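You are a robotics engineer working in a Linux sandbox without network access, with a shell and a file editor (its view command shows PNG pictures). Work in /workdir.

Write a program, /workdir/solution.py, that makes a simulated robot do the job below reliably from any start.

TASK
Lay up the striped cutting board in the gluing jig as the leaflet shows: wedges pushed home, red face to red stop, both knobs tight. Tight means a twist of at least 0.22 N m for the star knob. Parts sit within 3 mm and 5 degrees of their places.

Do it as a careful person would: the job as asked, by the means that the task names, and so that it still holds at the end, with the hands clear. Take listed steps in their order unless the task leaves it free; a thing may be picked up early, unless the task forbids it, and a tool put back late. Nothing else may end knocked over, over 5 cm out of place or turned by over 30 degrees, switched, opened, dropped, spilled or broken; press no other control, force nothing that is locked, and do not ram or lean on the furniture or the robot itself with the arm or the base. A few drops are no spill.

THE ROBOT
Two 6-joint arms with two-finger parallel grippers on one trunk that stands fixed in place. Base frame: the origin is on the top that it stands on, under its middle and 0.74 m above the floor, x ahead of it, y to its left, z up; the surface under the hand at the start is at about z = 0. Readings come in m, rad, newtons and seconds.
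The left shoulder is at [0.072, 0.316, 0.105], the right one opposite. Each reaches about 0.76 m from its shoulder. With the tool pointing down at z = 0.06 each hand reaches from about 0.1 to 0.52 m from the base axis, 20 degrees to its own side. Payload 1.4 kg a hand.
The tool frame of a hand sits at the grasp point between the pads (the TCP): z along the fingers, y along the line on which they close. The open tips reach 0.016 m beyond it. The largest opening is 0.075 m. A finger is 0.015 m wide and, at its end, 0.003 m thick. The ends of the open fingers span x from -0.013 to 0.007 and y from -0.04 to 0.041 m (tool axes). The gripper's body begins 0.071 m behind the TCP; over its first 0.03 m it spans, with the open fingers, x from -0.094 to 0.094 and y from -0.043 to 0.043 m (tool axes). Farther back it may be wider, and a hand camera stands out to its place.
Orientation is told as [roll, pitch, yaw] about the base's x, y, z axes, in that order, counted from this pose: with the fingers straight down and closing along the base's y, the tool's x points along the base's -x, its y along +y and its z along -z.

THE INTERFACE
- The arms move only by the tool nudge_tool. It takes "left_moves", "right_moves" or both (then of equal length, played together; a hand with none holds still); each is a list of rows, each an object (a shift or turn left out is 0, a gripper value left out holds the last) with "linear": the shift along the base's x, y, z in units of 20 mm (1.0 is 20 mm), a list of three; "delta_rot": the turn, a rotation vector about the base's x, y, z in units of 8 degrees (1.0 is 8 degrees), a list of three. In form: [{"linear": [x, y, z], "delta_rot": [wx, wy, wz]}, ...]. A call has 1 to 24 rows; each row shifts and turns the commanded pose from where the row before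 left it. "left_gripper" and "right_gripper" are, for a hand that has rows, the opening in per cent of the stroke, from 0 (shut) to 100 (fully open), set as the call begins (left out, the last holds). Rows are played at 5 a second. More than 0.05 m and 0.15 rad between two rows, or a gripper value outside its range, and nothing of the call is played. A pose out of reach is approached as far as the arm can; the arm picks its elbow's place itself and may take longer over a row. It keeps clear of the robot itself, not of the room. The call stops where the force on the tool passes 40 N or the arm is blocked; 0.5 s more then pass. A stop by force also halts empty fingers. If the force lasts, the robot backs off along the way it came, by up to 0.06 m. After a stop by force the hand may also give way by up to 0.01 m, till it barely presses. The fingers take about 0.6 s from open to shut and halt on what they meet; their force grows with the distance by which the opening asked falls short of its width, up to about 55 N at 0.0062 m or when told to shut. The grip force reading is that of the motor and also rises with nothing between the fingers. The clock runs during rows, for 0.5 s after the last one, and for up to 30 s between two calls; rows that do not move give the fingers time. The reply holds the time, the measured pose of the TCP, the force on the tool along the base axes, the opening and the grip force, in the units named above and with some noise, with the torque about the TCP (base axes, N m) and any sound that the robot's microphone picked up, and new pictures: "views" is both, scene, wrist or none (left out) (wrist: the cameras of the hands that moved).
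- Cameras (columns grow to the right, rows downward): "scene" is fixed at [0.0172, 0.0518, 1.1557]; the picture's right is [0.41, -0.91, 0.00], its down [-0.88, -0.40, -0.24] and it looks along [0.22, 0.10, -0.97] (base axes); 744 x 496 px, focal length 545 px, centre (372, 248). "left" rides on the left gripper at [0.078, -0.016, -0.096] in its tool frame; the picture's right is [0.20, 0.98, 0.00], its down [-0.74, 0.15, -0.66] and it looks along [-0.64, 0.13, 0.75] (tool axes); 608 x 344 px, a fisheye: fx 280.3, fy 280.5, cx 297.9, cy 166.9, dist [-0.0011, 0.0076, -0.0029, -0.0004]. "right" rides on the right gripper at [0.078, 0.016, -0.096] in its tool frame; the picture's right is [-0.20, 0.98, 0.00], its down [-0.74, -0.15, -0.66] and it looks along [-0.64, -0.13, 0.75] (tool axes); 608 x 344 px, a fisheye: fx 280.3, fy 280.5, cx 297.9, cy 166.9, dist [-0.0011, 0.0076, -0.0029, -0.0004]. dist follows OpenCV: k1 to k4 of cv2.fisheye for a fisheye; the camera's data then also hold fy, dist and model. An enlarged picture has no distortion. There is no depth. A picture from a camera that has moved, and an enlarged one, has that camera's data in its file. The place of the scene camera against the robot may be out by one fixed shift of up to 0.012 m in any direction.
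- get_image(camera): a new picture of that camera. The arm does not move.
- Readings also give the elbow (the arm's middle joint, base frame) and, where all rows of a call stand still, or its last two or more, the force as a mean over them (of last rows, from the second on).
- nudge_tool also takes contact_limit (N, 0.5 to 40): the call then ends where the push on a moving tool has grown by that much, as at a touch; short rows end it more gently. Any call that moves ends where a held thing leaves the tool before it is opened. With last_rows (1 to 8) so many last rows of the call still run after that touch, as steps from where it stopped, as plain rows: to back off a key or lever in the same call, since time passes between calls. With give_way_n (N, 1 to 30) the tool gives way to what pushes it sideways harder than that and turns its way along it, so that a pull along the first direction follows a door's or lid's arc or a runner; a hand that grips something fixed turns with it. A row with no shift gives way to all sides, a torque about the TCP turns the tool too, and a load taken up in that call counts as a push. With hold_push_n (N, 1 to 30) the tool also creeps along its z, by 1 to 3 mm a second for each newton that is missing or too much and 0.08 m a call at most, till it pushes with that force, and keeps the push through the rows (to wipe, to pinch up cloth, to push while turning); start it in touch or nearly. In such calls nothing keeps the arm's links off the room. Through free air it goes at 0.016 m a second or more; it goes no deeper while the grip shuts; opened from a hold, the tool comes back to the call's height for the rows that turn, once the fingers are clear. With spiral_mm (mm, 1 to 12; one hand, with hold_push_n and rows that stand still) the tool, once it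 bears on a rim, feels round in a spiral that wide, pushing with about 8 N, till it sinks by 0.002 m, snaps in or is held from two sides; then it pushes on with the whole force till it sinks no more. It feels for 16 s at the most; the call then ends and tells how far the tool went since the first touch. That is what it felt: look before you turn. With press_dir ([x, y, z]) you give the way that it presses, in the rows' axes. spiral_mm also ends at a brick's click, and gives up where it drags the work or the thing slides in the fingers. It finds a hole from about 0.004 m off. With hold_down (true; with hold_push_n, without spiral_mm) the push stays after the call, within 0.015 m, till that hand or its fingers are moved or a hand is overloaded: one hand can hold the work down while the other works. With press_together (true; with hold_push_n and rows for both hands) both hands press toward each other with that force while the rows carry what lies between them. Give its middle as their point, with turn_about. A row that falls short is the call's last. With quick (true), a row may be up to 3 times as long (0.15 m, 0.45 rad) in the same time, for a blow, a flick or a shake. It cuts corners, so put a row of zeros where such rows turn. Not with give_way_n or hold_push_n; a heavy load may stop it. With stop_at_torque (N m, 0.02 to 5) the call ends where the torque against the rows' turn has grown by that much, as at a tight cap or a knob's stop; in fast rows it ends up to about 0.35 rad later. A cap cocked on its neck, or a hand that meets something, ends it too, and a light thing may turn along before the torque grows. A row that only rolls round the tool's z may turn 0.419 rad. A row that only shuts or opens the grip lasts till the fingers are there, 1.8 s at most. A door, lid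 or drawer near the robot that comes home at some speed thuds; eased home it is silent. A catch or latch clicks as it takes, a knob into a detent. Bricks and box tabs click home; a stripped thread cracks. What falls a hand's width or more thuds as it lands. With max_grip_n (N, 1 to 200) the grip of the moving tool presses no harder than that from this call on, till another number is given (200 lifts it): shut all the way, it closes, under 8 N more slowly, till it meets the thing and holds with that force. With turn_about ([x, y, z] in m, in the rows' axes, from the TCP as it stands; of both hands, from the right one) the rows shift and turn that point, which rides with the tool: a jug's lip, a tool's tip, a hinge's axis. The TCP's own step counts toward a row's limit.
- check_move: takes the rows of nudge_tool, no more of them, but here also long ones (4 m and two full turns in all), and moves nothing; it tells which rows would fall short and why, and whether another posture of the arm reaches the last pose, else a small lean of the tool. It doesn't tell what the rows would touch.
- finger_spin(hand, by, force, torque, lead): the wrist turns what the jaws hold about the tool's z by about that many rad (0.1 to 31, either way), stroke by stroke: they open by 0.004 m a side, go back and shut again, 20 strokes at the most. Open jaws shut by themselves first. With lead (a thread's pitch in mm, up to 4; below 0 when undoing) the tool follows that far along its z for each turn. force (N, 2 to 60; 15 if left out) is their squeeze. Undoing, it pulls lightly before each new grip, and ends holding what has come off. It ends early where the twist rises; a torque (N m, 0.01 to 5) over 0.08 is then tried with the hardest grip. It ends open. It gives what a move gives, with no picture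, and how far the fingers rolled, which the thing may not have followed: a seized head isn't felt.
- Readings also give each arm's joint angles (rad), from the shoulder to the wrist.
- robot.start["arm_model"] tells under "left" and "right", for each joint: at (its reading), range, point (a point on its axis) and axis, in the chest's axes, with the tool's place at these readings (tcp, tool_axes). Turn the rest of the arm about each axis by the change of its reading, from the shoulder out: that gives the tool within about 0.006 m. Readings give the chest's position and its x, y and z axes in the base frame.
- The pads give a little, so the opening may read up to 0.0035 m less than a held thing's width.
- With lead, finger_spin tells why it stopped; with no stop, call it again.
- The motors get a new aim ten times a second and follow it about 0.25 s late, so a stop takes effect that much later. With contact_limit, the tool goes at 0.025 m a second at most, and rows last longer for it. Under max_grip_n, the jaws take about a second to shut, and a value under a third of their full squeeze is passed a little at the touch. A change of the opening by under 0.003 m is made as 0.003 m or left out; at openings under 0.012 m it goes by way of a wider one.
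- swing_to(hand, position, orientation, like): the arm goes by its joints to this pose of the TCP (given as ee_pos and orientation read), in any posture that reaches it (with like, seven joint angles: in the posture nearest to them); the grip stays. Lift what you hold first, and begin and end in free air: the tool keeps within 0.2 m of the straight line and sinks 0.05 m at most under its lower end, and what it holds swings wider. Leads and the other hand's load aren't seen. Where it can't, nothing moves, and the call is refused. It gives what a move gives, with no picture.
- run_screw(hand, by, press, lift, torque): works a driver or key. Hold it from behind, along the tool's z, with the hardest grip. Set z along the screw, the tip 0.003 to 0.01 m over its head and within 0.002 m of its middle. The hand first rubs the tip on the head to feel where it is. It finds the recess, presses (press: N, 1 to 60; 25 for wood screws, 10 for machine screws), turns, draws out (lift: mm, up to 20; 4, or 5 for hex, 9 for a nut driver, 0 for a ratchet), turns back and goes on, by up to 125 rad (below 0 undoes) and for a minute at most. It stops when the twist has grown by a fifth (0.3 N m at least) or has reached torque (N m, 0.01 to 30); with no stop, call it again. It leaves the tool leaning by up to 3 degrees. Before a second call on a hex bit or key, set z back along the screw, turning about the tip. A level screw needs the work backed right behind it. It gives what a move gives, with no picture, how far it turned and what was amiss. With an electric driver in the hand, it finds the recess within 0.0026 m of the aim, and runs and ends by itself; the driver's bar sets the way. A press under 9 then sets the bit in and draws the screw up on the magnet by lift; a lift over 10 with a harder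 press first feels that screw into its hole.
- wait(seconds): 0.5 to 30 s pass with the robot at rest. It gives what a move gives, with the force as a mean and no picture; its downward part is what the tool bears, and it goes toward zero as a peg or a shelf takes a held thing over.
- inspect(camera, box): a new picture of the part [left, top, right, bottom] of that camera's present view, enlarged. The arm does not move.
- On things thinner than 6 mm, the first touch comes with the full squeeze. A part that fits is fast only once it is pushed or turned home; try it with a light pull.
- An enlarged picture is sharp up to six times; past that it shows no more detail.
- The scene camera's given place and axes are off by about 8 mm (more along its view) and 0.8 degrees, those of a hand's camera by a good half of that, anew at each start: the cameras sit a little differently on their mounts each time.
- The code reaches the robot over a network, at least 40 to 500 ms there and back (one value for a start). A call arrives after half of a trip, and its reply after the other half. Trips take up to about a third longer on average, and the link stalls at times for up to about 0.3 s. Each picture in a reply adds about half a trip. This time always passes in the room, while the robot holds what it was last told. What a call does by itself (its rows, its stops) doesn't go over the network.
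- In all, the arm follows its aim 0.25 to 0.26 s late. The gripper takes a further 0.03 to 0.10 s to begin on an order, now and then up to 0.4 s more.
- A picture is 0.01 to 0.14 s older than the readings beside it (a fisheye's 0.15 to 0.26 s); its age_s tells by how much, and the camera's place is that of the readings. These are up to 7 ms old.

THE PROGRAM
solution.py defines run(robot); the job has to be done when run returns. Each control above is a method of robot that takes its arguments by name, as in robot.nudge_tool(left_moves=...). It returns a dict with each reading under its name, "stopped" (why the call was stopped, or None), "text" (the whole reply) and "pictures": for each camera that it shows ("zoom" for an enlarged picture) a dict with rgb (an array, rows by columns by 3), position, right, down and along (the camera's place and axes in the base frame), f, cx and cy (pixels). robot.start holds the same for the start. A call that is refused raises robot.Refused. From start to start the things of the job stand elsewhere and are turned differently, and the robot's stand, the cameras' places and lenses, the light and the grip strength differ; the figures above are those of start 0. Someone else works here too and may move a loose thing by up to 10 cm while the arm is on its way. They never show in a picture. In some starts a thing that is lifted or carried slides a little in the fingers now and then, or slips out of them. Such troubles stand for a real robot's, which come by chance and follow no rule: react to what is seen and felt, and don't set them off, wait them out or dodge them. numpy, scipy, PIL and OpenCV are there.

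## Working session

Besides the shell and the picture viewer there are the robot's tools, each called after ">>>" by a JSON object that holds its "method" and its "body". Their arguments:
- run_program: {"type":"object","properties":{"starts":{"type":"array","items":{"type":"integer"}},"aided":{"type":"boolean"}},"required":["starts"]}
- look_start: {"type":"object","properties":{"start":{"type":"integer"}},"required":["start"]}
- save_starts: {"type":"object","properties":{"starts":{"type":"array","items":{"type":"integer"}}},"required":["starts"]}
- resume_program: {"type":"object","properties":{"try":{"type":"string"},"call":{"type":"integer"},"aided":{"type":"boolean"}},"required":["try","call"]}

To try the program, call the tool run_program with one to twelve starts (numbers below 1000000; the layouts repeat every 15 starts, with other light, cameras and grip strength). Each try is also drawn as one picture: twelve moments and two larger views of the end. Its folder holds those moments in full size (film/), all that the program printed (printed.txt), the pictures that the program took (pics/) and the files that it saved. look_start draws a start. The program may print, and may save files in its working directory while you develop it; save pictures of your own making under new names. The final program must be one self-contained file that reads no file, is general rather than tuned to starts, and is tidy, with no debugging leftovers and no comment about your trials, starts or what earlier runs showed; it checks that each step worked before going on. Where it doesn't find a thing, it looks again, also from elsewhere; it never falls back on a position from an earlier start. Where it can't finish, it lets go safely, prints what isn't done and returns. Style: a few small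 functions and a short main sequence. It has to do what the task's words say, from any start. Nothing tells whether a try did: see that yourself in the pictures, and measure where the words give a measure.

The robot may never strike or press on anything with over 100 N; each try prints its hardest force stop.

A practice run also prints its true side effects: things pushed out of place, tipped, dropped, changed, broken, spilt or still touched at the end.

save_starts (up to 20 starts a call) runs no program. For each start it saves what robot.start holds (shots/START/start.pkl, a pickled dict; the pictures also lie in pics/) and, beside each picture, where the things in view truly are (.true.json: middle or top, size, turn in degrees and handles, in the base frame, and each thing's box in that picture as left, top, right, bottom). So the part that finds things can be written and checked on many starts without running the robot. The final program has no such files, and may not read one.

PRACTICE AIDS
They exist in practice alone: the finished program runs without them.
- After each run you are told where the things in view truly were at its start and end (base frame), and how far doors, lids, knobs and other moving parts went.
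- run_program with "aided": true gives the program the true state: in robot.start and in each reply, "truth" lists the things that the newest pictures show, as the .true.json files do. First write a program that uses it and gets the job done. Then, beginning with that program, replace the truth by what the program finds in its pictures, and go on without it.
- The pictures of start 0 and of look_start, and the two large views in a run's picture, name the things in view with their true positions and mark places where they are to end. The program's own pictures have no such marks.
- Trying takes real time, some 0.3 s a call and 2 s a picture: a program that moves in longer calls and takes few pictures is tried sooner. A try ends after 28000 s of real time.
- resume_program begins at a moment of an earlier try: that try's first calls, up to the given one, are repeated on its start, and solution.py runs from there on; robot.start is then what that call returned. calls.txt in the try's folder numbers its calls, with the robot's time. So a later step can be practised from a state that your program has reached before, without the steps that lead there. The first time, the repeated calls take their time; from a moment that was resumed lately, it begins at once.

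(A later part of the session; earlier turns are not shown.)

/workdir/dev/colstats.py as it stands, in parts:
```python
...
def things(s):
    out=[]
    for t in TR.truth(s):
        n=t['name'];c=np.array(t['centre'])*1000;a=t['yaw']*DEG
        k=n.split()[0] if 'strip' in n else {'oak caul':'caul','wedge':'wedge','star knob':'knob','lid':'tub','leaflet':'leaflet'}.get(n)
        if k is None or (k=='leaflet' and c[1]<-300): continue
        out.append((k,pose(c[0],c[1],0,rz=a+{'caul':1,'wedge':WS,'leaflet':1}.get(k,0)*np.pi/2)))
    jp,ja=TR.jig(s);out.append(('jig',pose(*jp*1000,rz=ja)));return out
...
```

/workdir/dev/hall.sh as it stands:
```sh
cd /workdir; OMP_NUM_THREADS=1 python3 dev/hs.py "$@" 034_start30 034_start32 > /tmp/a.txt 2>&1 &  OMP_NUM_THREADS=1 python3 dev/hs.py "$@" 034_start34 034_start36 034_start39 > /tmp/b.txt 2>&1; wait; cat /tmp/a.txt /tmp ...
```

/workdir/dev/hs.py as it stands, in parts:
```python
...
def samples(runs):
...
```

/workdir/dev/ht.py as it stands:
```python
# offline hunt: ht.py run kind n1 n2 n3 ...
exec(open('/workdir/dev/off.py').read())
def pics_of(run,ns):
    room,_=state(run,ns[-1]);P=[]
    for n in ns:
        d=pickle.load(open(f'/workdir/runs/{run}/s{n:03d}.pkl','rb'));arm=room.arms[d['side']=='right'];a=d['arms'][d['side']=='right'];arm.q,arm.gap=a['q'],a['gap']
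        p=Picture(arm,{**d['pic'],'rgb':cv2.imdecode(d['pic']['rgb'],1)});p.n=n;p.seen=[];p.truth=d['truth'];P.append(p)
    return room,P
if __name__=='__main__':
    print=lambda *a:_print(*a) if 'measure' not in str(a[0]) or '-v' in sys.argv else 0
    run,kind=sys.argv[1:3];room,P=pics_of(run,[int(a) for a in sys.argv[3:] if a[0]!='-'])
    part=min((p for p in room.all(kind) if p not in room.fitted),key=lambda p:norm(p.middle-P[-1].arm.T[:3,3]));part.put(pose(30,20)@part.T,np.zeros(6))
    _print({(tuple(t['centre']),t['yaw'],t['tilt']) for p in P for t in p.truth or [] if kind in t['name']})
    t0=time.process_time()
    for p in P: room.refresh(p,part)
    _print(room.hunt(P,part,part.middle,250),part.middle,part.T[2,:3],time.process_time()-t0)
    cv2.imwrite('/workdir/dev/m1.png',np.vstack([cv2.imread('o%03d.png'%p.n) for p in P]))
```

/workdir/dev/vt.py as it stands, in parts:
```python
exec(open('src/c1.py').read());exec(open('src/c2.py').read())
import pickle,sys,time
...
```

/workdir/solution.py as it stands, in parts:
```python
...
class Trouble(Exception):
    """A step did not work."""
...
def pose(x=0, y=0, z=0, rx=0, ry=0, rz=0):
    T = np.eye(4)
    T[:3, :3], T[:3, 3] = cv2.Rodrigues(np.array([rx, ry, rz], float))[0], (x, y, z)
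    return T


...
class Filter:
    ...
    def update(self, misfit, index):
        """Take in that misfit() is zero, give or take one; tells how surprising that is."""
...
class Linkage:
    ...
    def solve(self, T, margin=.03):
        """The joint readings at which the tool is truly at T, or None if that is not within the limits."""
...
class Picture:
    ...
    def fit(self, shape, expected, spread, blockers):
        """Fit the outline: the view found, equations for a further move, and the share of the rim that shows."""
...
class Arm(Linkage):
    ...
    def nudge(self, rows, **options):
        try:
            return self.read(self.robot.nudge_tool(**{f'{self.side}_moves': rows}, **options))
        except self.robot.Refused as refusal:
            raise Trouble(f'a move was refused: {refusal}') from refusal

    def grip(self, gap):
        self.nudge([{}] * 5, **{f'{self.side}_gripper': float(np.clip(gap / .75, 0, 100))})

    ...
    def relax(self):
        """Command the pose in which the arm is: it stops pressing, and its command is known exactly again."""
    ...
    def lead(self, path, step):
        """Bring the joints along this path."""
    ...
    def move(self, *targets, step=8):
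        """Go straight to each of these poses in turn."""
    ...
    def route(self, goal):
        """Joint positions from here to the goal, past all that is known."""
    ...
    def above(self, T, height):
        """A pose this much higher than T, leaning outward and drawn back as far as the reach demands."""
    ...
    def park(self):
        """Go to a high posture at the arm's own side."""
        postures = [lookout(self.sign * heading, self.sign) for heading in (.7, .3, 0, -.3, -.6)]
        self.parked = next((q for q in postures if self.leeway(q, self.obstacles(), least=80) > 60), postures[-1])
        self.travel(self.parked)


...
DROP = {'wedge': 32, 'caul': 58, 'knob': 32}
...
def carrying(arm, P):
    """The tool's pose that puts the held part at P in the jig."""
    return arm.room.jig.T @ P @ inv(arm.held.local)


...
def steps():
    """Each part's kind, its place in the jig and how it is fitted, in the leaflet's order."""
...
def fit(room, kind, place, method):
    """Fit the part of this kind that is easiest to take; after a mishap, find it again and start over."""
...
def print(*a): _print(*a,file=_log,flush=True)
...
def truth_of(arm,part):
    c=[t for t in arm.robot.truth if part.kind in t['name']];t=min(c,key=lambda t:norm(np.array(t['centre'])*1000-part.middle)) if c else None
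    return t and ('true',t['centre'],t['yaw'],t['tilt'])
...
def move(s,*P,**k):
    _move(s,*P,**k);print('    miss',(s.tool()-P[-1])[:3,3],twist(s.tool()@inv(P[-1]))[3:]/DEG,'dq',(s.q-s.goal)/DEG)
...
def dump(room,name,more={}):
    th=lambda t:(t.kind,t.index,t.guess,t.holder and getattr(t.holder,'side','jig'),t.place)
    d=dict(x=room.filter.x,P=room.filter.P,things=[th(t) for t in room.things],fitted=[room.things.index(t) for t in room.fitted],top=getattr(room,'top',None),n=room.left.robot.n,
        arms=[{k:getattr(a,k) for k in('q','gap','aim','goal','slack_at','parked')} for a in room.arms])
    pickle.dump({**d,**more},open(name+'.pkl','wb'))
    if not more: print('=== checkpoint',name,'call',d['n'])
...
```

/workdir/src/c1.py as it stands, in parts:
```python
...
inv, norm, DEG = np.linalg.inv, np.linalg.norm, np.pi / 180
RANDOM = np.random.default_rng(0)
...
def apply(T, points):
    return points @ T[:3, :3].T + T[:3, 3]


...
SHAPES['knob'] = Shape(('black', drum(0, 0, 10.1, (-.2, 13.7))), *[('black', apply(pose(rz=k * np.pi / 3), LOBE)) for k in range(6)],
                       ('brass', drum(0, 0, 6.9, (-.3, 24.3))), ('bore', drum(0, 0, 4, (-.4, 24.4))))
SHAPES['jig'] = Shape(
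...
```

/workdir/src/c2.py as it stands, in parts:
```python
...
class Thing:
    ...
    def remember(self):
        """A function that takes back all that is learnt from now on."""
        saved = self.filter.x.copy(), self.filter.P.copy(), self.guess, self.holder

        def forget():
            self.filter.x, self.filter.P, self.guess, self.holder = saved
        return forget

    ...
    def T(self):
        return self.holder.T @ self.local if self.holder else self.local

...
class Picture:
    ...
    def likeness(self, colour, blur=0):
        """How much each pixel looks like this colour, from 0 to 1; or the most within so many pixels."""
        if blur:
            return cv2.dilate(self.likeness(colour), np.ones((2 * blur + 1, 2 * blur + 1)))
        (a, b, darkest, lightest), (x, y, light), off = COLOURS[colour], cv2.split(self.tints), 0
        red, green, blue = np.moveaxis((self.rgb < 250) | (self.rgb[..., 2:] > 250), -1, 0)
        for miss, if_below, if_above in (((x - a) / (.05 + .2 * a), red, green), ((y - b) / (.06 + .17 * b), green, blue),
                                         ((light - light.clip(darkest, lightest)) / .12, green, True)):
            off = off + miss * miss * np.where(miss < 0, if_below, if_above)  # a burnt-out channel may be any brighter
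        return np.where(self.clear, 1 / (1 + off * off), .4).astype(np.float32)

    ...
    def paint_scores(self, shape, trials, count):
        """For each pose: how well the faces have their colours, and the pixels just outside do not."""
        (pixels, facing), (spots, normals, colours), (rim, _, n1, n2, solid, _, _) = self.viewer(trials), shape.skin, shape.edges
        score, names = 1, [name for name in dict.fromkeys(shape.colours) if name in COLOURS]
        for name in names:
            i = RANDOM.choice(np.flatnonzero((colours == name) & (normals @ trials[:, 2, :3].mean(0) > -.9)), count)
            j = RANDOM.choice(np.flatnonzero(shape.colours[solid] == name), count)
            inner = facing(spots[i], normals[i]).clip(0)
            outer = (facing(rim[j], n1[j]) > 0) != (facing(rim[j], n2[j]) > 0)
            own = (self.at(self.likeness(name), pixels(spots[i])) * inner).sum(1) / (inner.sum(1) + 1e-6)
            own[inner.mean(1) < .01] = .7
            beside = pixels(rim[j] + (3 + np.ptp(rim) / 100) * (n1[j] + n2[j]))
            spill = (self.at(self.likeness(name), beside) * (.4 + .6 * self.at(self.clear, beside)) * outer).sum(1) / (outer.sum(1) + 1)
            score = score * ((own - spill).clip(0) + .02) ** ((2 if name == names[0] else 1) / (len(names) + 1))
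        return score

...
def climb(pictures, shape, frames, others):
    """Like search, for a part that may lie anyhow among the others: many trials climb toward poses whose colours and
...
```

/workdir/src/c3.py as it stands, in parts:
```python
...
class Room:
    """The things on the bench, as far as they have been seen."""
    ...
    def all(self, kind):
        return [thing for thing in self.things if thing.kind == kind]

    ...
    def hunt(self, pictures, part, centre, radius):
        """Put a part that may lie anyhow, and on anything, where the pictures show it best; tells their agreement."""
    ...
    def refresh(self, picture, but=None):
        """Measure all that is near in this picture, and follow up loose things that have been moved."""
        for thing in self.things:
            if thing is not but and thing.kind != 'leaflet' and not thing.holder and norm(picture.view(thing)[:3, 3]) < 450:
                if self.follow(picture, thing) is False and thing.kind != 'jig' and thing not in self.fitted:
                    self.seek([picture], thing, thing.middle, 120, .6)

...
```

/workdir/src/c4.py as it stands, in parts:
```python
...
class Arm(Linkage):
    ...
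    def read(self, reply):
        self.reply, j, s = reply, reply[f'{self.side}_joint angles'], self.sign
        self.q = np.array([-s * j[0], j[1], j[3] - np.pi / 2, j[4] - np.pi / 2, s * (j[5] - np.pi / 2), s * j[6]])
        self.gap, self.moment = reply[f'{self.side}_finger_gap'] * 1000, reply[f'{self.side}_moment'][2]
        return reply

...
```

View /workdir/dev/m1.png

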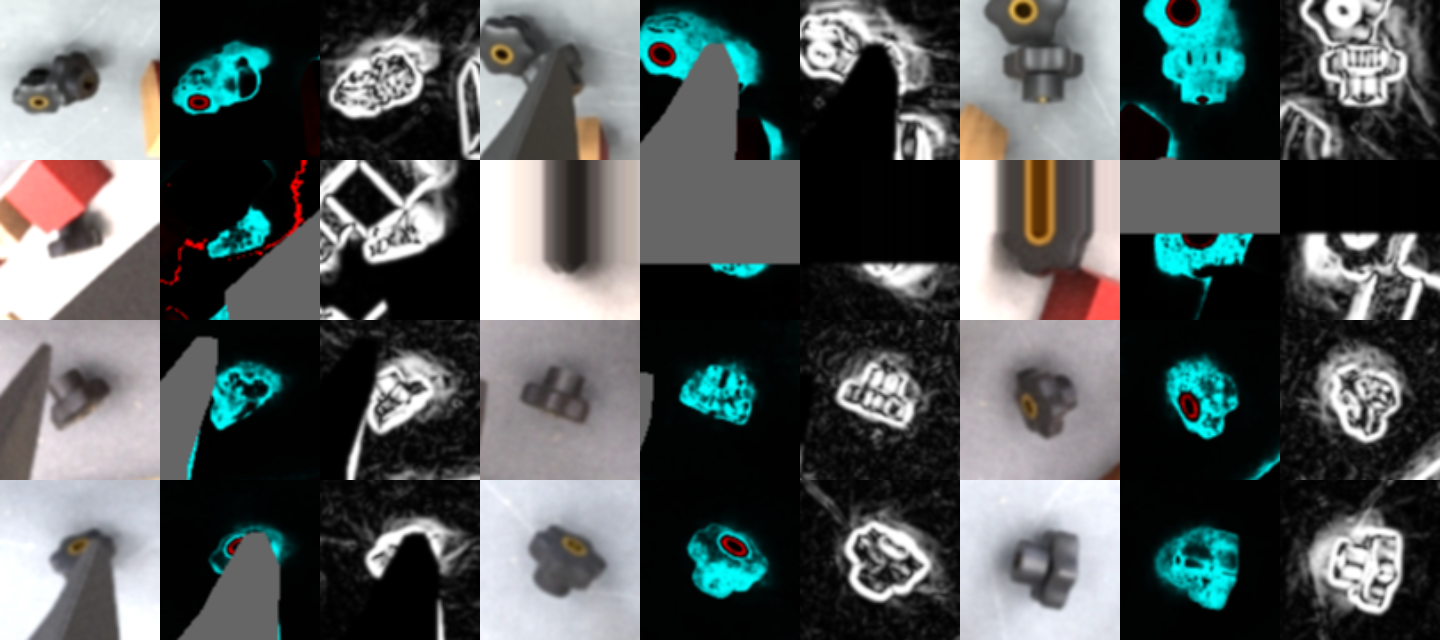

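```bash
cd /workdir; sed -i "s/('brass', drum(0, 0, 6.9, (-.3, 24.3)))/('brass', drum(0, 0, 6.9, (20, 24.3)))/" src/c1.py; bash dev/hall.sh | cut -c1-100;  cd runs; A=$(ls -d 030_* 034_start3[0246]); B=$(ls -d 031_* 034_start39 034_start42); cd ..; OMP_NUM_THREADS=1 python3 dev/sv.py -c5 $A > /tmp/a.txt 2>&1 & OMP_NUM_THREADS=1 python3 dev/sv.py $B > /tmp/b.txt 2>&1; wait; cat /tmp/a.txt /tmp/b.txt
```

```text
30 81 caul views 3 0.81 err [-5.  0.  0.] tilt 90 90 z 16 best 0.40 0.82 phantom 0.24 0.26 cpu 14
Traceback (most recent call last):
  File "/workdir/dev/hs.py", line 26, in <module>
    ok=room.hunt(P,part,part.middle,250)
  File "<string>", line 765, in hunt
  File "<string>", line 642, in climb
  File "<string>", line 629, in score
  File "<string>", line 471, in paint_scores
  File "numpy/random/_generator.pyx", line 869, in numpy.random._generator.Generator.choice
ValueError: a cannot be empty unless no samples are taken
34 84 wedge views 2 0.74 err [122.  41. -19.] tilt 0 85 z 33 best 0.34 0.74 phantom 0.19 0.00 cpu 11
34 214 knob views 3 0.56 err [-170.  101. -112.] tilt 1 156 z 124 best 0.20 0.54 phantom 0.12 0.00 c
34 275 cherry views 3 0.86 err [-26. -27.  19.] tilt 0 170 z 15 best 0.74 0.86 phantom 0.45 0.71 cpu
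34 320 caul views 3 0.77 err [24. 77. 16.] tilt 0 172 z 13 best 0.57 0.77 phantom 0.30 0.00 cpu 12
36 77 wedge views 3 0.74 err [-7.  2. -0.] tilt 90 94 z 15 best 0.54 0.75 phantom 0.00 0.00 cpu 11
36 133 maple views 3 0.85 err [-6.  0. -0.] tilt 90 91 z 9 best 0.90 0.85 phantom 0.00 0.00 cpu 12
36 176 knob views 3 0.81 err [-1.  0. -1.] tilt 90 92 z 18 best 0.26 0.81 phantom 0.12 0.00 cpu 11
39 83 wedge views 3 0.85 err [-6. -2.  1.] tilt 53 53 z 32 best 0.35 0.84 phantom 0.17 0.64 cpu 11
39 120 cherry views 3 0.45 err [-10.  -4.  23.] tilt 0 107 z 15 best 0.34 0.55 phantom 0.26 0.00 cpu
39 180 wedge views 3 0.79 err [ 61. 163. -18.] tilt 53 80 z 32 best 0.28 0.77 phantom 0.21 0.57 cpu 
39 215 caul views 2 0.78 err [-7. -2. -1.] tilt 103 103 z 37 best 0.27 0.77 phantom 0.22 0.63 cpu 13
39 325 padauk views 2 0.87 err [-3. -2. -1.] tilt 74 106 z 36 best 0.35 0.87 phantom 0.23 0.53 cpu 1
16 cpu 24 missing []  leaf [-1. -1.] shift [1. 2.] right 1 []
17 cpu 33 missing []  leaf [-0. -1.] shift [4. 4.] right 1 []
030_start18 the jig is not to be seen
19 cpu 27 missing []  leaf [-3. -2.] shift [2. 1.] right 1 []
20 cpu 26 missing []  leaf [-1. -0.] shift [-9.  3.] right 2 []
21 cpu 33 missing []  leaf [ 0. -3.] shift [ 7. -1.] right 2 []
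30 cpu 26 missing []  leaf [ 0. -1.] shift [5. 3.] right 1 []
32 cpu 27 missing []  leaf [-1. -1.] shift [4. 5.] right 1 []
34 cpu 27 missing []  leaf [-2. -2.] shift [2. 1.] right 1 []
034_start36 the jig is not to be seen
22 cpu 21 missing []  leaf [ 0. -0.] shift [5. 2.] right 2 [('maple', 148, array([594., 229.]))]
23 cpu 27 missing []  leaf [ 1. -4.] shift [13. -2.] right 1 []
24 cpu 25 missing []  leaf [-2. -1.] shift [4. 2.] right 1 []
25 cpu 30 missing []  leaf [-0. -2.] shift [-16.  -2.] right 2 []
031_start26 the jig is not to be seen
27 cpu 25 missing []  leaf [  42. -101.] shift [-7. -0.] right 2 []
28 cpu 30 missing []  leaf [-1.  0.] shift [3. 3.] right 1 []
031_start29 the jig is not to be seen
39 cpu 29 missing ['padauk', 'cherry', 'knob']  leaf [-324.  135.] shift [3. 4.] right 4 [('maple', 315, array([460., 221.])), ('maple', 200, array([346.,  96.]))]
42 cpu 24 missing []  leaf [  37. -102.] shift [-7. -0.] right 2 []
```

```bash
cd /workdir; cp /tmp/c2_before.py src/c2.py; python3 - <<'E'
s=open('src/c2.py').read()
s=s.replace("""        red, green, blue = np.moveaxis((self.rgb < 250)""","""        if colour == 'black':  # counted from the bench top close by, which may lie in a shadow
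            greys = self.clear * (abs(self.tints - (0, 0, -.1)) < (.08, .08, .35)).all(2) * 1.
            light = light - gaussian_filter(light * greys, 20) / (gaussian_filter(greys, 20) + .1)
        red, green, blue = np.moveaxis((self.rgb < 250)""")
s=s.replace("""            i = RANDOM.choice(np.flatnonzero((colours == name) & (normals @ trials[:, 2, :3].mean(0) > -.9)), count)
""","""            odds = (colours == name) * np.where(normals @ trials[:, 2, :3].mean(0) > -.9, 1, .01)
            i = RANDOM.choice(len(spots), count, p=odds / odds.sum())
""")
open('src/c2.py','w').write(s)
E
bash dev/hall.sh -kknob | cut -c1-100;  cd runs; A=$(ls -d 030_* 034_start3[0246]); B=$(ls -d 031_* 034_start39 034_start42); cd ..; OMP_NUM_THREADS=1 python3 dev/sv.py -c5 $A > /tmp/a.txt 2>&1 & OMP_NUM_THREADS=1 python3 dev/sv.py $B > /tmp/b.txt 2>&1; wait; cat /tmp/a.txt /tmp/b.txt
```

```text
30 117 knob views 3 0.43 err [-14. -36.   6.] tilt 128 135 z 22 best 0.23 0.54 phantom 0.19 0.44 cpu
32 204 knob views 3 0.55 err [-6.  2. -4.] tilt 52 166 z 33 best 0.14 0.58 phantom 0.12 0.39 cpu 10
32 285 knob views 3 0.58 err [-4. -3. -3.] tilt 55 71 z 15 best 0.19 0.59 phantom 0.12 0.49 cpu 10
34 214 knob views 3 0.52 err [-170.  100. -111.] tilt 1 156 z 124 best 0.21 0.56 phantom 0.14 0.00 c
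36 176 knob views 3 0.81 err [-1.  1. -2.] tilt 90 92 z 18 best 0.26 0.81 phantom 0.13 0.00 cpu 11
16 cpu 26 missing []  leaf [-8. -0.] shift [2. 2.] right 1 []
17 cpu 25 missing []  leaf [-1. -1.] shift [4. 4.] right 1 []
18 cpu 25 missing []  leaf [-0. -2.] shift [5. 6.] right 1 []
19 cpu 26 missing []  leaf [-2. -0.] shift [1. 1.] right 1 []
20 cpu 26 missing []  leaf [-1.  0.] shift [-9.  3.] right 1 []
21 cpu 25 missing []  leaf [ 0. -4.] shift [ 7. -1.] right 1 []
30 cpu 24 missing []  leaf [ 1. -1.] shift [6. 2.] right 1 []
32 cpu 26 missing []  leaf [ 1. -0.] shift [4. 4.] right 1 []
34 cpu 28 missing []  leaf [-2. -3.] shift [3. 0.] right 1 []
36 cpu 24 missing []  leaf [ 1. -3.] shift [ 6. -2.] right 1 []
22 cpu 23 missing []  leaf [ 0. -1.] shift [6. 2.] right 2 []
23 cpu 27 missing []  leaf [ 2. -4.] shift [14. -2.] right 1 []
24 cpu 26 missing []  leaf [-1. -1.] shift [5. 2.] right 1 []
25 cpu 25 missing []  leaf [-1. -1.] shift [-16.  -2.] right 1 []
26 cpu 25 missing []  leaf [-2.  0.] shift [-1.  1.] right 1 []
27 cpu 24 missing []  leaf [-1. -4.] shift [-8. -0.] right 2 []
28 cpu 23 missing []  leaf [-11.   4.] shift [3. 3.] right 1 []
29 cpu 23 missing []  leaf [-1. -4.] shift [ 5. -2.] right 1 []
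39 cpu 25 missing []  leaf [-7. -2.] shift [5. 2.] right 1 []
42 cpu 24 missing []  leaf [-1. -4.] shift [-8. -0.] right 2 []
```

```bash
cd /workdir; cat > /tmp/s.py <<'E'
import sys
sys.argv=['x','-kknob']+sys.argv[1:]
exec(open('/workdir/dev/hs.py').read().split("if __name__=='__main__':\n  for run")[0])
for run,ns,room,P,part,c,tilt,n in samples([sys.argv[2]]):
    for p in P: room.refresh(p,part)
    start=part.middle
    for seed in range(3):
        N=[];Room.note=lambda s,tag,pic,th,sc,T,*a:N.append((sc,a[0],norm(apply(T,th.shape.middle)-c),np.arccos(T[2,2].clip(-1,1))/DEG)) if tag=='hunt' else 0
        f=part.remember();ok=room.hunt(P,part,start,250)
        _print(ns[0],'true',tilt,'%.2f'%ok,*['(%.2f %.2f d%.0f t%.0f)'%n for n in sorted(N,reverse=True)[:7]]);f()
E
OMP_NUM_THREADS=1 python3 /tmp/s.py 034_start32 > /tmp/a.txt & (OMP_NUM_THREADS=1 python3 /tmp/s.py 034_start30; OMP_NUM_THREADS=1 python3 /tmp/s.py 034_start36 )> /tmp/b.txt; wait; cat /tmp/a.txt /tmp/b.txt
```

```text
204 true 52 0.59 (0.15 0.00 d7 t141) (0.13 0.41 d203 t137) (0.13 0.36 d204 t111) (0.13 0.00 d8 t152) (0.13 0.47 d7 t156) (0.12 0.37 d203 t140) (0.12 0.00 d7 t141)
204 true 52 0.00 (0.15 0.00 d7 t155) (0.14 0.00 d7 t145) (0.13 0.38 d203 t140) (0.13 0.00 d5 t135) (0.12 0.00 d8 t162) (0.11 0.31 d203 t135) (0.11 0.00 d190 t161)
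204 true 52 0.00 (0.13 0.39 d203 t138) (0.12 0.36 d203 t122) (0.12 0.00 d202 t121) (0.12 0.51 d7 t147) (0.11 0.40 d6 t153) (0.11 0.48 d258 t159) (0.10 0.57 d10 t85)
285 true 55 0.73 (0.26 0.76 d6 t60) (0.25 0.69 d6 t58) (0.25 0.71 d6 t58) (0.24 0.69 d6 t56) (0.23 0.75 d6 t60) (0.18 0.73 d6 t54) (0.18 0.76 d6 t58)
285 true 55 0.74 (0.23 0.74 d6 t57) (0.17 0.74 d6 t58) (0.17 0.74 d6 t57) (0.17 0.74 d5 t54) (0.17 0.74 d6 t55) (0.17 0.75 d6 t57) (0.16 0.00 d8 t114)
285 true 55 0.73 (0.24 0.72 d6 t59) (0.19 0.68 d7 t62) (0.19 0.73 d6 t54) (0.18 0.73 d6 t57) (0.18 0.72 d6 t55) (0.17 0.67 d5 t53) (0.17 0.72 d6 t56)
117 true 128 0.43 (0.23 0.53 d42 t163) (0.23 0.54 d41 t165) (0.22 0.51 d41 t145) (0.22 0.45 d41 t139) (0.21 0.41 d42 t163) (0.20 0.48 d42 t156) (0.20 0.43 d42 t159)
117 true 128 0.44 (0.24 0.43 d42 t167) (0.24 0.45 d41 t164) (0.24 0.42 d42 t158) (0.24 0.44 d42 t164) (0.23 0.53 d42 t163) (0.22 0.49 d41 t167) (0.21 0.51 d41 t158)
117 true 128 0.53 (0.22 0.53 d41 t164) (0.21 0.51 d41 t158) (0.21 0.50 d43 t165) (0.21 0.42 d42 t145) (0.20 0.35 d43 t161) (0.19 0.41 d46 t121) (0.19 0.53 d41 t171)
176 true 90 0.82 (0.19 0.82 d2 t93) (0.19 0.00 d9 t86) (0.18 0.00 d7 t83) (0.18 0.00 d5 t81) (0.18 0.00 d7 t82) (0.16 0.00 d5 t151) (0.14 0.47 d4 t159)
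176 true 90 0.79 (0.23 0.00 d6 t84) (0.22 0.00 d7 t83) (0.22 0.00 d7 t84) (0.22 0.00 d6 t83) (0.21 0.79 d6 t82) (0.21 0.78 d5 t80) (0.18 0.00 d8 t86)
176 true 90 0.81 (0.24 0.81 d4 t87) (0.23 0.00 d6 t86) (0.22 0.00 d6 t84) (0.21 0.00 d8 t83) (0.21 0.00 d6 t83) (0.21 0.00 d6 t81) (0.21 0.00 d6 t80)
```

```bash
cd /workdir
cat > dev/x3.py <<'E'
# full job with forced drops on the way to the jig
_hover=hover;DROPS=set();RS=None
def hover(arm,P,height):
    k=len(arm.room.fitted)
    if k in DROPS:
        DROPS.discard(k);goal=arm.solve(arm.above(carrying(arm,P),height+45),0);arm.relax();way=[arm.goal,*arm.route(goal)]
        f=RS.uniform(0,1);L=np.r_[0,np.cumsum(norm(np.diff(way,axis=0),axis=1))];stop=np.array([np.interp(f*L[-1],L,c) for c in np.transpose(way)])
        arm.lead([q for q,l in zip(way[1:],L[1:]) if l<f*L[-1]]+[stop],35)
        print('FORCED DROP',arm.held.kind,arm.held.middle)
        arm.nudge([{'linear':[*RS.normal(0,.25,2),0]}]*2+[{}]*2,left_gripper=float(arm.gap+12)/.75);arm.move(pose(z=15)@arm.T);arm.grip(0);arm.aim=arm.goal=arm.q
        raise Trouble('forced drop')
    _hover(arm,P,height)
_hunt=Room.hunt
def hunt(s,P,part,*a):
    r=_hunt(s,P,part,*a);print('SAMPLE',part.kind,s.things.index(part),*[p.n for p in P]);print('HUNT %.2f'%r,part.middle,part.T[2,:3],truth_of(s.left,part));return r
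Room.hunt=hunt
def experiment(room):
    global RS
    RS=np.random.default_rng(int(room.things[3].T[0,3]*100)%10000)
    if not room.fitted: DROPS.update([RS.integers(1,6),RS.integers(6,8),RS.integers(8,11)]);print('DROPS',DROPS)
    for kind,place,method in steps()[len(room.fitted):]:
        print('=== fit',kind);fit(room,kind,place,method);dump(room,'c%d'%len(room.fitted))
    room.left.park()
E
cat dev/mk.sh dev/sum.sh; dev/mk.sh 11 "" dev/x3.py; python3 -c "import ast;ast.parse(open('solution.py').read())"; tail -3 dev/mon.txt
```

```text
#!/bin/bash
# usage: mk.sh UPTO [RESUME_PKL] [experiment.py]   |  mk.sh final
cd /workdir
if [ "$1" = final ]; then cat src/c[1-9].py > solution.py; exit; fi
{ cat src/c[1-9].py dev/h.py; echo "UPTO=$1"; if [ -n "$2" ]; then echo "RESUME='/workdir/$2'"; else echo "RESUME=None"; fi; [ -n "$3" ] && cat $3; } > solution.py
python3 -m py_compile solution.py && echo ok
#!/bin/bash
# sum.sh RUN... : key events
for r in "$@"; do echo "## $r $(tail -1 /workdir/runs/$r/printed.txt | cut -c1-100)"; grep -E "^=== fit|OFF|Trying|proud|knob at|^way|Error|^Trouble|REFUSED|TEXT \['|^< approach" /workdir/runs/$r/log.txt | sed 's/  */ /g;s/< approach cpu//;s/array//' | cut -c1-${W:-140}; done
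ok
03:25:52 746 3 2.05
03:26:52 333 1 1.86
03:27:53 914 3 1.86
```

>>> {"method": "run_program", "body": {"starts": [45,48,49,52,53,56], "aided": true}}

```text
start 45: the program ran to its end; ended at 2830 s after 1220 calls; force stops 0; side effects: none; picture: runs/035_start45/film.png
truly, at the start (base frame, m): cherry strip middle [0.308, 0.511, 0.015], turned -74.0 degrees; maple strip middle [0.231, -0.075, 0.015], turned 96.0 degrees; walnut strip middle [0.142, 0.052, 0.015], turned -89.0 degrees; padauk strip middle [0.232, 0.544, 0.015], turned -91.0 degrees; maple strip middle [0.521, 0.519, 0.015], turned 179.0 degrees; cherry strip middle [0.188, 0.405, 0.015], turned 88.0 degrees; wedge middle [0.453, -0.183, 0.033], turned -151.0 degrees; wedge middle [0.409, -0.042, 0.033], turned 90.0 degrees; oak caul middle [0.334, -0.06, 0.013], turned 0.0 degrees; star knob middle [0.387, -0.244, 0.012], turned 105.0 degrees; star knob middle [0.495, -0.294, 0.012], turned -11.0 degrees; lid middle [0.637, -0.26, 0.088], turned -90.0 degrees; hand cleaner tub middle [0.637, -0.26, 0.045], turned -90.0 degrees
truly, at the end (base frame, m): cherry strip middle [0.421, 0.23, 0.033], turned 90.0 degrees; maple strip middle [0.398, 0.231, 0.033], turned 90.0 degrees; walnut strip middle [0.374, 0.23, 0.033], turned -90.0 degrees; padauk strip middle [0.352, 0.229, 0.033], turned 90.0 degrees; maple strip middle [0.498, 0.572, 0.009], turned -25.0 degrees; cherry strip middle [0.188, 0.405, 0.015], turned 88.0 degrees; wedge middle [0.453, -0.183, 0.033], turned -151.0 degrees; wedge middle [0.409, -0.042, 0.033], turned 90.0 degrees; oak caul middle [0.334, -0.06, 0.013], turned 0.0 degrees; star knob middle [0.387, -0.244, 0.012], turned 105.0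 degrees; star knob middle [0.495, -0.294, 0.012], turned -11.0 degrees; leaflet middle [0.594, 0.2, 0.133], turned -95.0 degrees; narrow rail middle [0.172, -0.691, 0.01], turned -89.0 degrees; wide rail middle [0.172, -0.774, 0.01], turned -91.0 degrees; narrow rail middle [0.172, -0.862, 0.01], turned -88.0 degrees
FAIL Trouble('the maple does not get into its place')
fitted 4 calls 1220 cpu 526

start 48: the program ran to its end; ended at 3621 s after 1462 calls; force stops 0; side effects: none; picture: runs/035_start48/film.png
truly, at the start (base frame, m): cherry strip middle [0.366, 0.569, 0.015], turned -85.0 degrees; maple strip middle [0.324, -0.085, 0.015], turned -92.0 degrees; walnut strip middle [0.155, 0.004, 0.015], turned 71.0 degrees; padauk strip middle [0.192, 0.489, 0.015], turned -127.0 degrees; maple strip middle [0.522, 0.585, 0.015], turned 123.0 degrees; cherry strip middle [0.304, 0.515, 0.015], turned -92.0 degrees; wedge middle [0.418, 0.021, 0.033], turned -4.0 degrees; wedge middle [0.511, -0.052, 0.033], turned 155.0 degrees; oak caul middle [0.369, -0.194, 0.013], turned -180.0 degrees; star knob middle [0.521, -0.175, 0.012], turned 66.0 degrees; star knob middle [0.482, -0.244, 0.012], turned -155.0 degrees; lid middle [0.637, -0.26, 0.088], turned -90.0 degrees; hand cleaner tub middle [0.637, -0.26, 0.045], turned -90.0 degrees
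truly, at the end (base frame, m): cherry strip middle [0.313, 0.231, 0.033], turned 90.0 degrees; maple strip middle [0.398, 0.231, 0.033], turned -90.0 degrees; walnut strip middle [0.374, 0.231, 0.033], turned 90.0 degrees; padauk strip middle [0.352, 0.23, 0.033], turned 90.0 degrees; maple strip middle [0.336, 0.231, 0.033], turned -90.0 degrees; cherry strip middle [0.421, 0.231, 0.033], turned 90.0 degrees; wedge middle [0.28, 0.307, 0.06], turned -90.0 degrees; wedge middle [0.28, 0.152, 0.06], turned -90.0 degrees; oak caul middle [0.347, 0.23, 0.061], turned -89.0 degrees; star knob middle [0.478, 0.136, 0.018], turned 89.0 degrees; star knob middle [0.247, 0.23, 0.084], turned 40.0 degrees; leaflet middle [0.591, 0.235, 0.133], turned -92.0 degrees; narrow rail middle [0.172, -0.691, 0.01], turned -89.0 degrees; wide rail middle [0.172, -0.774, 0.01], turned -91.0 degrees; lid middle [0.637, -0.26, 0.088], turned -90.0 degrees; hand cleaner tub middle [0.637, -0.26, 0.045], turned -90.0 degrees
FAIL Trouble('the knob does not get into its place')
fitted 10 calls 1462 cpu 624

start 49: the program ran to its end; ended at 693 s after 308 calls; force stops 8, the hardest at 55 N; side effects: none; picture: runs/035_start49/film.png
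truly, at the start (base frame, m): cherry strip middle [0.367, 0.565, 0.015], turned -92.0 degrees; maple strip middle [0.192, 0.163, 0.015], turned -79.0 degrees; walnut strip middle [0.296, -0.09, 0.015], turned -82.0 degrees; padauk strip middle [0.16, 0.568, 0.015], turned -94.0 degrees; maple strip middle [0.529, 0.513, 0.015], turned 48.0 degrees; cherry strip middle [0.303, 0.519, 0.015], turned -90.0 degrees; wedge middle [0.347, -0.252, 0.033], turned 149.0 degrees; wedge middle [0.53, -0.106, 0.033], turned 88.0 degrees; oak caul middle [0.372, -0.067, 0.013], turned 2.0 degrees; star knob middle [0.126, -0.005, 0.012], turned -83.0 degrees; star knob middle [0.184, -0.159, 0.012], turned -136.0 degrees; lid middle [0.637, -0.26, 0.088], turned -90.0 degrees; hand cleaner tub middle [0.637, -0.26, 0.045], turned -90.0 degrees
truly, at the end (base frame, m): cherry strip middle [0.367, 0.565, 0.015], turned -92.0 degrees; maple strip middle [0.192, 0.163, 0.015], turned -79.0 degrees; walnut strip middle [0.296, -0.09, 0.015], turned -82.0 degrees; padauk strip middle [0.16, 0.568, 0.015], turned -94.0 degrees; cherry strip middle [0.421, 0.23, 0.033], turned 90.0 degrees; wedge middle [0.347, -0.252, 0.033], turned 149.0 degrees; wedge middle [0.53, -0.106, 0.033], turned 88.0 degrees; oak caul middle [0.372, -0.067, 0.013], turned 2.0 degrees; star knob middle [0.126, -0.005, 0.012], turned -83.0 degrees; star knob middle [0.184, -0.159, 0.012], turned -136.0 degrees; narrow rail middle [0.172, -0.691, 0.01], turned -89.0 degrees; wide rail middle [0.172, -0.774, 0.01], turned -91.0 degrees; leaflet middle [0.603, 0.18, 0.133], turned -95.0 degrees; narrow rail middle [0.172, -0.862, 0.01], turned -88.0 degrees
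FAIL Trouble('the maple does not get into its place')
fitted 1 calls 308 cpu 151

start 52: the program ran to its end; ended at 1761 s after 740 calls; force stops 0; side effects: none; picture: runs/035_start52/film.png
truly, at the start (base frame, m): cherry strip middle [0.639, 0.394, 0.015], turned -127.0 degrees; maple strip middle [0.213, 0.264, 0.015], turned 47.0 degrees; walnut strip middle [0.157, 0.017, 0.015], turned -130.0 degrees; padauk strip middle [0.28, 0.482, 0.015], turned -163.0 degrees; maple strip middle [0.702, 0.338, 0.015], turned -134.0 degrees; cherry strip middle [0.556, 0.568, 0.015], turned 143.0 degrees; wedge middle [0.042, 0.142, 0.033], turned -28.0 degrees; wedge middle [0.4, -0.093, 0.033], turned -116.0 degrees; oak caul middle [0.24, -0.056, 0.013], turned -45.0 degrees; star knob middle [0.042, -0.149, 0.012], turned 29.0 degrees; star knob middle [0.229, -0.174, 0.012], turned -33.0 degrees; lid middle [0.267, -0.351, 0.088], turned -135.0 degrees; hand cleaner tub middle [0.267, -0.351, 0.045], turned -135.0 degrees; leaflet middle [0.627, 0.035, 0.133], turned -135.0 degrees
truly, at the end (base frame, m): cherry strip middle [0.383, 0.224, 0.033], turned -135.0 degrees; maple strip middle [0.444, 0.164, 0.033], turned 45.0 degrees; walnut strip middle [0.426, 0.18, 0.033], turned 45.0 degrees; padauk strip middle [0.411, 0.196, 0.033], turned -135.0 degrees; maple strip middle [0.4, 0.207, 0.033], turned -135.0 degrees; cherry strip middle [0.461, 0.148, 0.033], turned -135.0 degrees; wedge middle [-0.001, 0.104, 0.015], turned -46.0 degrees; wedge middle [0.416, 0.303, 0.061], turned -135.0 degrees; oak caul middle [0.24, -0.056, 0.013], turned -45.0 degrees; star knob middle [0.042, -0.149, 0.012], turned 29.0 degrees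; star knob middle [0.229, -0.174, 0.012], turned -33.0 degrees; lid middle [0.267, -0.351, 0.088], turned -135.0 degrees; hand cleaner tub middle [0.267, -0.351, 0.045], turned -135.0 degrees; leaflet middle [0.627, 0.035, 0.133], turned -135.0 degrees
FAIL Trouble('the wedge does not get into its place')
fitted 7 calls 740 cpu 255

start 53: the program ran to its end; ended at 4350 s after 1851 calls; force stops 0; side effects: none; picture: runs/035_start53/film.png
truly, at the start (base frame, m): cherry strip middle [0.378, 0.58, 0.015], turned -63.0 degrees; maple strip middle [0.113, 0.032, 0.015], turned -71.0 degrees; walnut strip middle [0.282, -0.069, 0.015], turned -100.0 degrees; padauk strip middle [0.218, 0.558, 0.015], turned -101.0 degrees; maple strip middle [0.502, 0.677, 0.015], turned -88.0 degrees; cherry strip middle [0.079, 0.539, 0.015], turned -119.0 degrees; wedge middle [0.459, 0.056, 0.033], turned 29.0 degrees; wedge middle [0.488, 0.252, 0.033], turned -163.0 degrees; oak caul middle [0.367, -0.046, 0.013], turned 4.0 degrees; star knob middle [0.571, -0.042, 0.012], turned 89.0 degrees; star knob middle [0.503, -0.154, 0.012], turned -81.0 degrees; leaflet middle [0.621, 0.28, 0.133], turned -90.0 degrees; lid middle [0.637, -0.21, 0.088], turned -90.0 degrees; hand cleaner tub middle [0.637, -0.21, 0.045], turned -90.0 degrees; leaflet middle [0.586, -0.67, 0.133], turned -90.0 degrees; narrow rail middle [0.172, -0.641, 0.01], turned -89.0 degrees
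truly, at the end (base frame, m): cherry strip middle [0.313, 0.281, 0.033], turned 90.0 degrees; maple strip middle [0.398, 0.279, 0.033], turned -90.0 degrees; walnut strip middle [0.374, 0.279, 0.033], turned -90.0 degrees; padauk strip middle [0.352, 0.281, 0.033], turned 90.0 degrees; maple strip middle [0.336, 0.28, 0.033], turned 90.0 degrees; cherry strip middle [0.421, 0.281, 0.033], turned 90.0 degrees; wedge middle [0.28, 0.202, 0.061], turned -90.0 degrees; wedge middle [0.28, 0.358, 0.061], turned -90.0 degrees; oak caul middle [0.348, 0.28, 0.061], turned 90.0 degrees; star knob middle [0.497, -0.025, 0.012], turned 32.0 degrees; star knob middle [0.247, 0.28, 0.084], turned -67.0 degrees; lid middle [0.637, -0.21, 0.088], turned -90.0 degrees; hand cleaner tub middle [0.637, -0.21, 0.045], turned -90.0 degrees; narrow rail middle [0.172, -0.641, 0.01], turned -89.0 degrees; wide rail middle [0.172, -0.724, 0.01], turned -91.0 degrees; leaflet middle [0.621, 0.28, 0.133], turned -90.0 degrees
FAIL Trouble('the knob does not get into its place')
fitted 10 calls 1851 cpu 717

start 56: the program ran to its end; ended at 468 s after 233 calls; force stops 0; side effects: none; picture: runs/035_start56/film.png
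truly, at the start (base frame, m): cherry strip middle [0.411, 0.54, 0.015], turned -91.0 degrees; maple strip middle [0.239, -0.071, 0.015], turned -87.0 degrees; walnut strip middle [0.299, -0.086, 0.015], turned -86.0 degrees; padauk strip middle [0.233, 0.578, 0.015], turned -86.0 degrees; maple strip middle [0.615, 0.539, 0.015], turned -108.0 degrees; cherry strip middle [0.314, 0.593, 0.015], turned 102.0 degrees; wedge middle [0.623, -0.075, 0.033], turned 33.0 degrees; oak caul middle [0.413, -0.107, 0.013], turned -23.0 degrees; star knob middle [0.552, -0.17, 0.012], turned -179.0 degrees; star knob middle [0.131, -0.093, 0.012], turned -112.0 degrees; leaflet middle [0.605, 0.188, 0.133], turned -84.0 degrees; lid middle [0.637, -0.26, 0.088], turned -90.0 degrees; hand cleaner tub middle [0.637, -0.26, 0.045], turned -90.0 degrees
truly, at the end (base frame, m): cherry strip middle [0.411, 0.54, 0.015], turned -91.0 degrees; maple strip middle [0.398, 0.231, 0.033], turned -90.0 degrees; walnut strip middle [0.373, 0.23, 0.033], turned -90.0 degrees; padauk strip middle [0.205, 0.479, 0.007], turned -107.0 degrees; maple strip middle [0.615, 0.539, 0.015], turned -108.0 degrees; cherry strip middle [0.421, 0.23, 0.033], turned -90.0 degrees; wedge middle [0.18, 0.104, 0.033], turned 57.0 degrees; oak caul middle [0.413, -0.107, 0.013], turned -23.0 degrees; star knob middle [0.552, -0.17, 0.012], turned -179.0 degrees; star knob middle [0.131, -0.093, 0.012], turned -112.0 degrees; narrow rail middle [0.172, -0.691, 0.01], turned -89.0 degrees; wide rail middle [0.172, -0.774, 0.01], turned -91.0 degrees; narrow rail middle [0.172, -0.862, 0.01], turned -88.0 degrees
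FAIL IndexError('tuple index out of range')
fitted 3 calls 233 cpu 62
```

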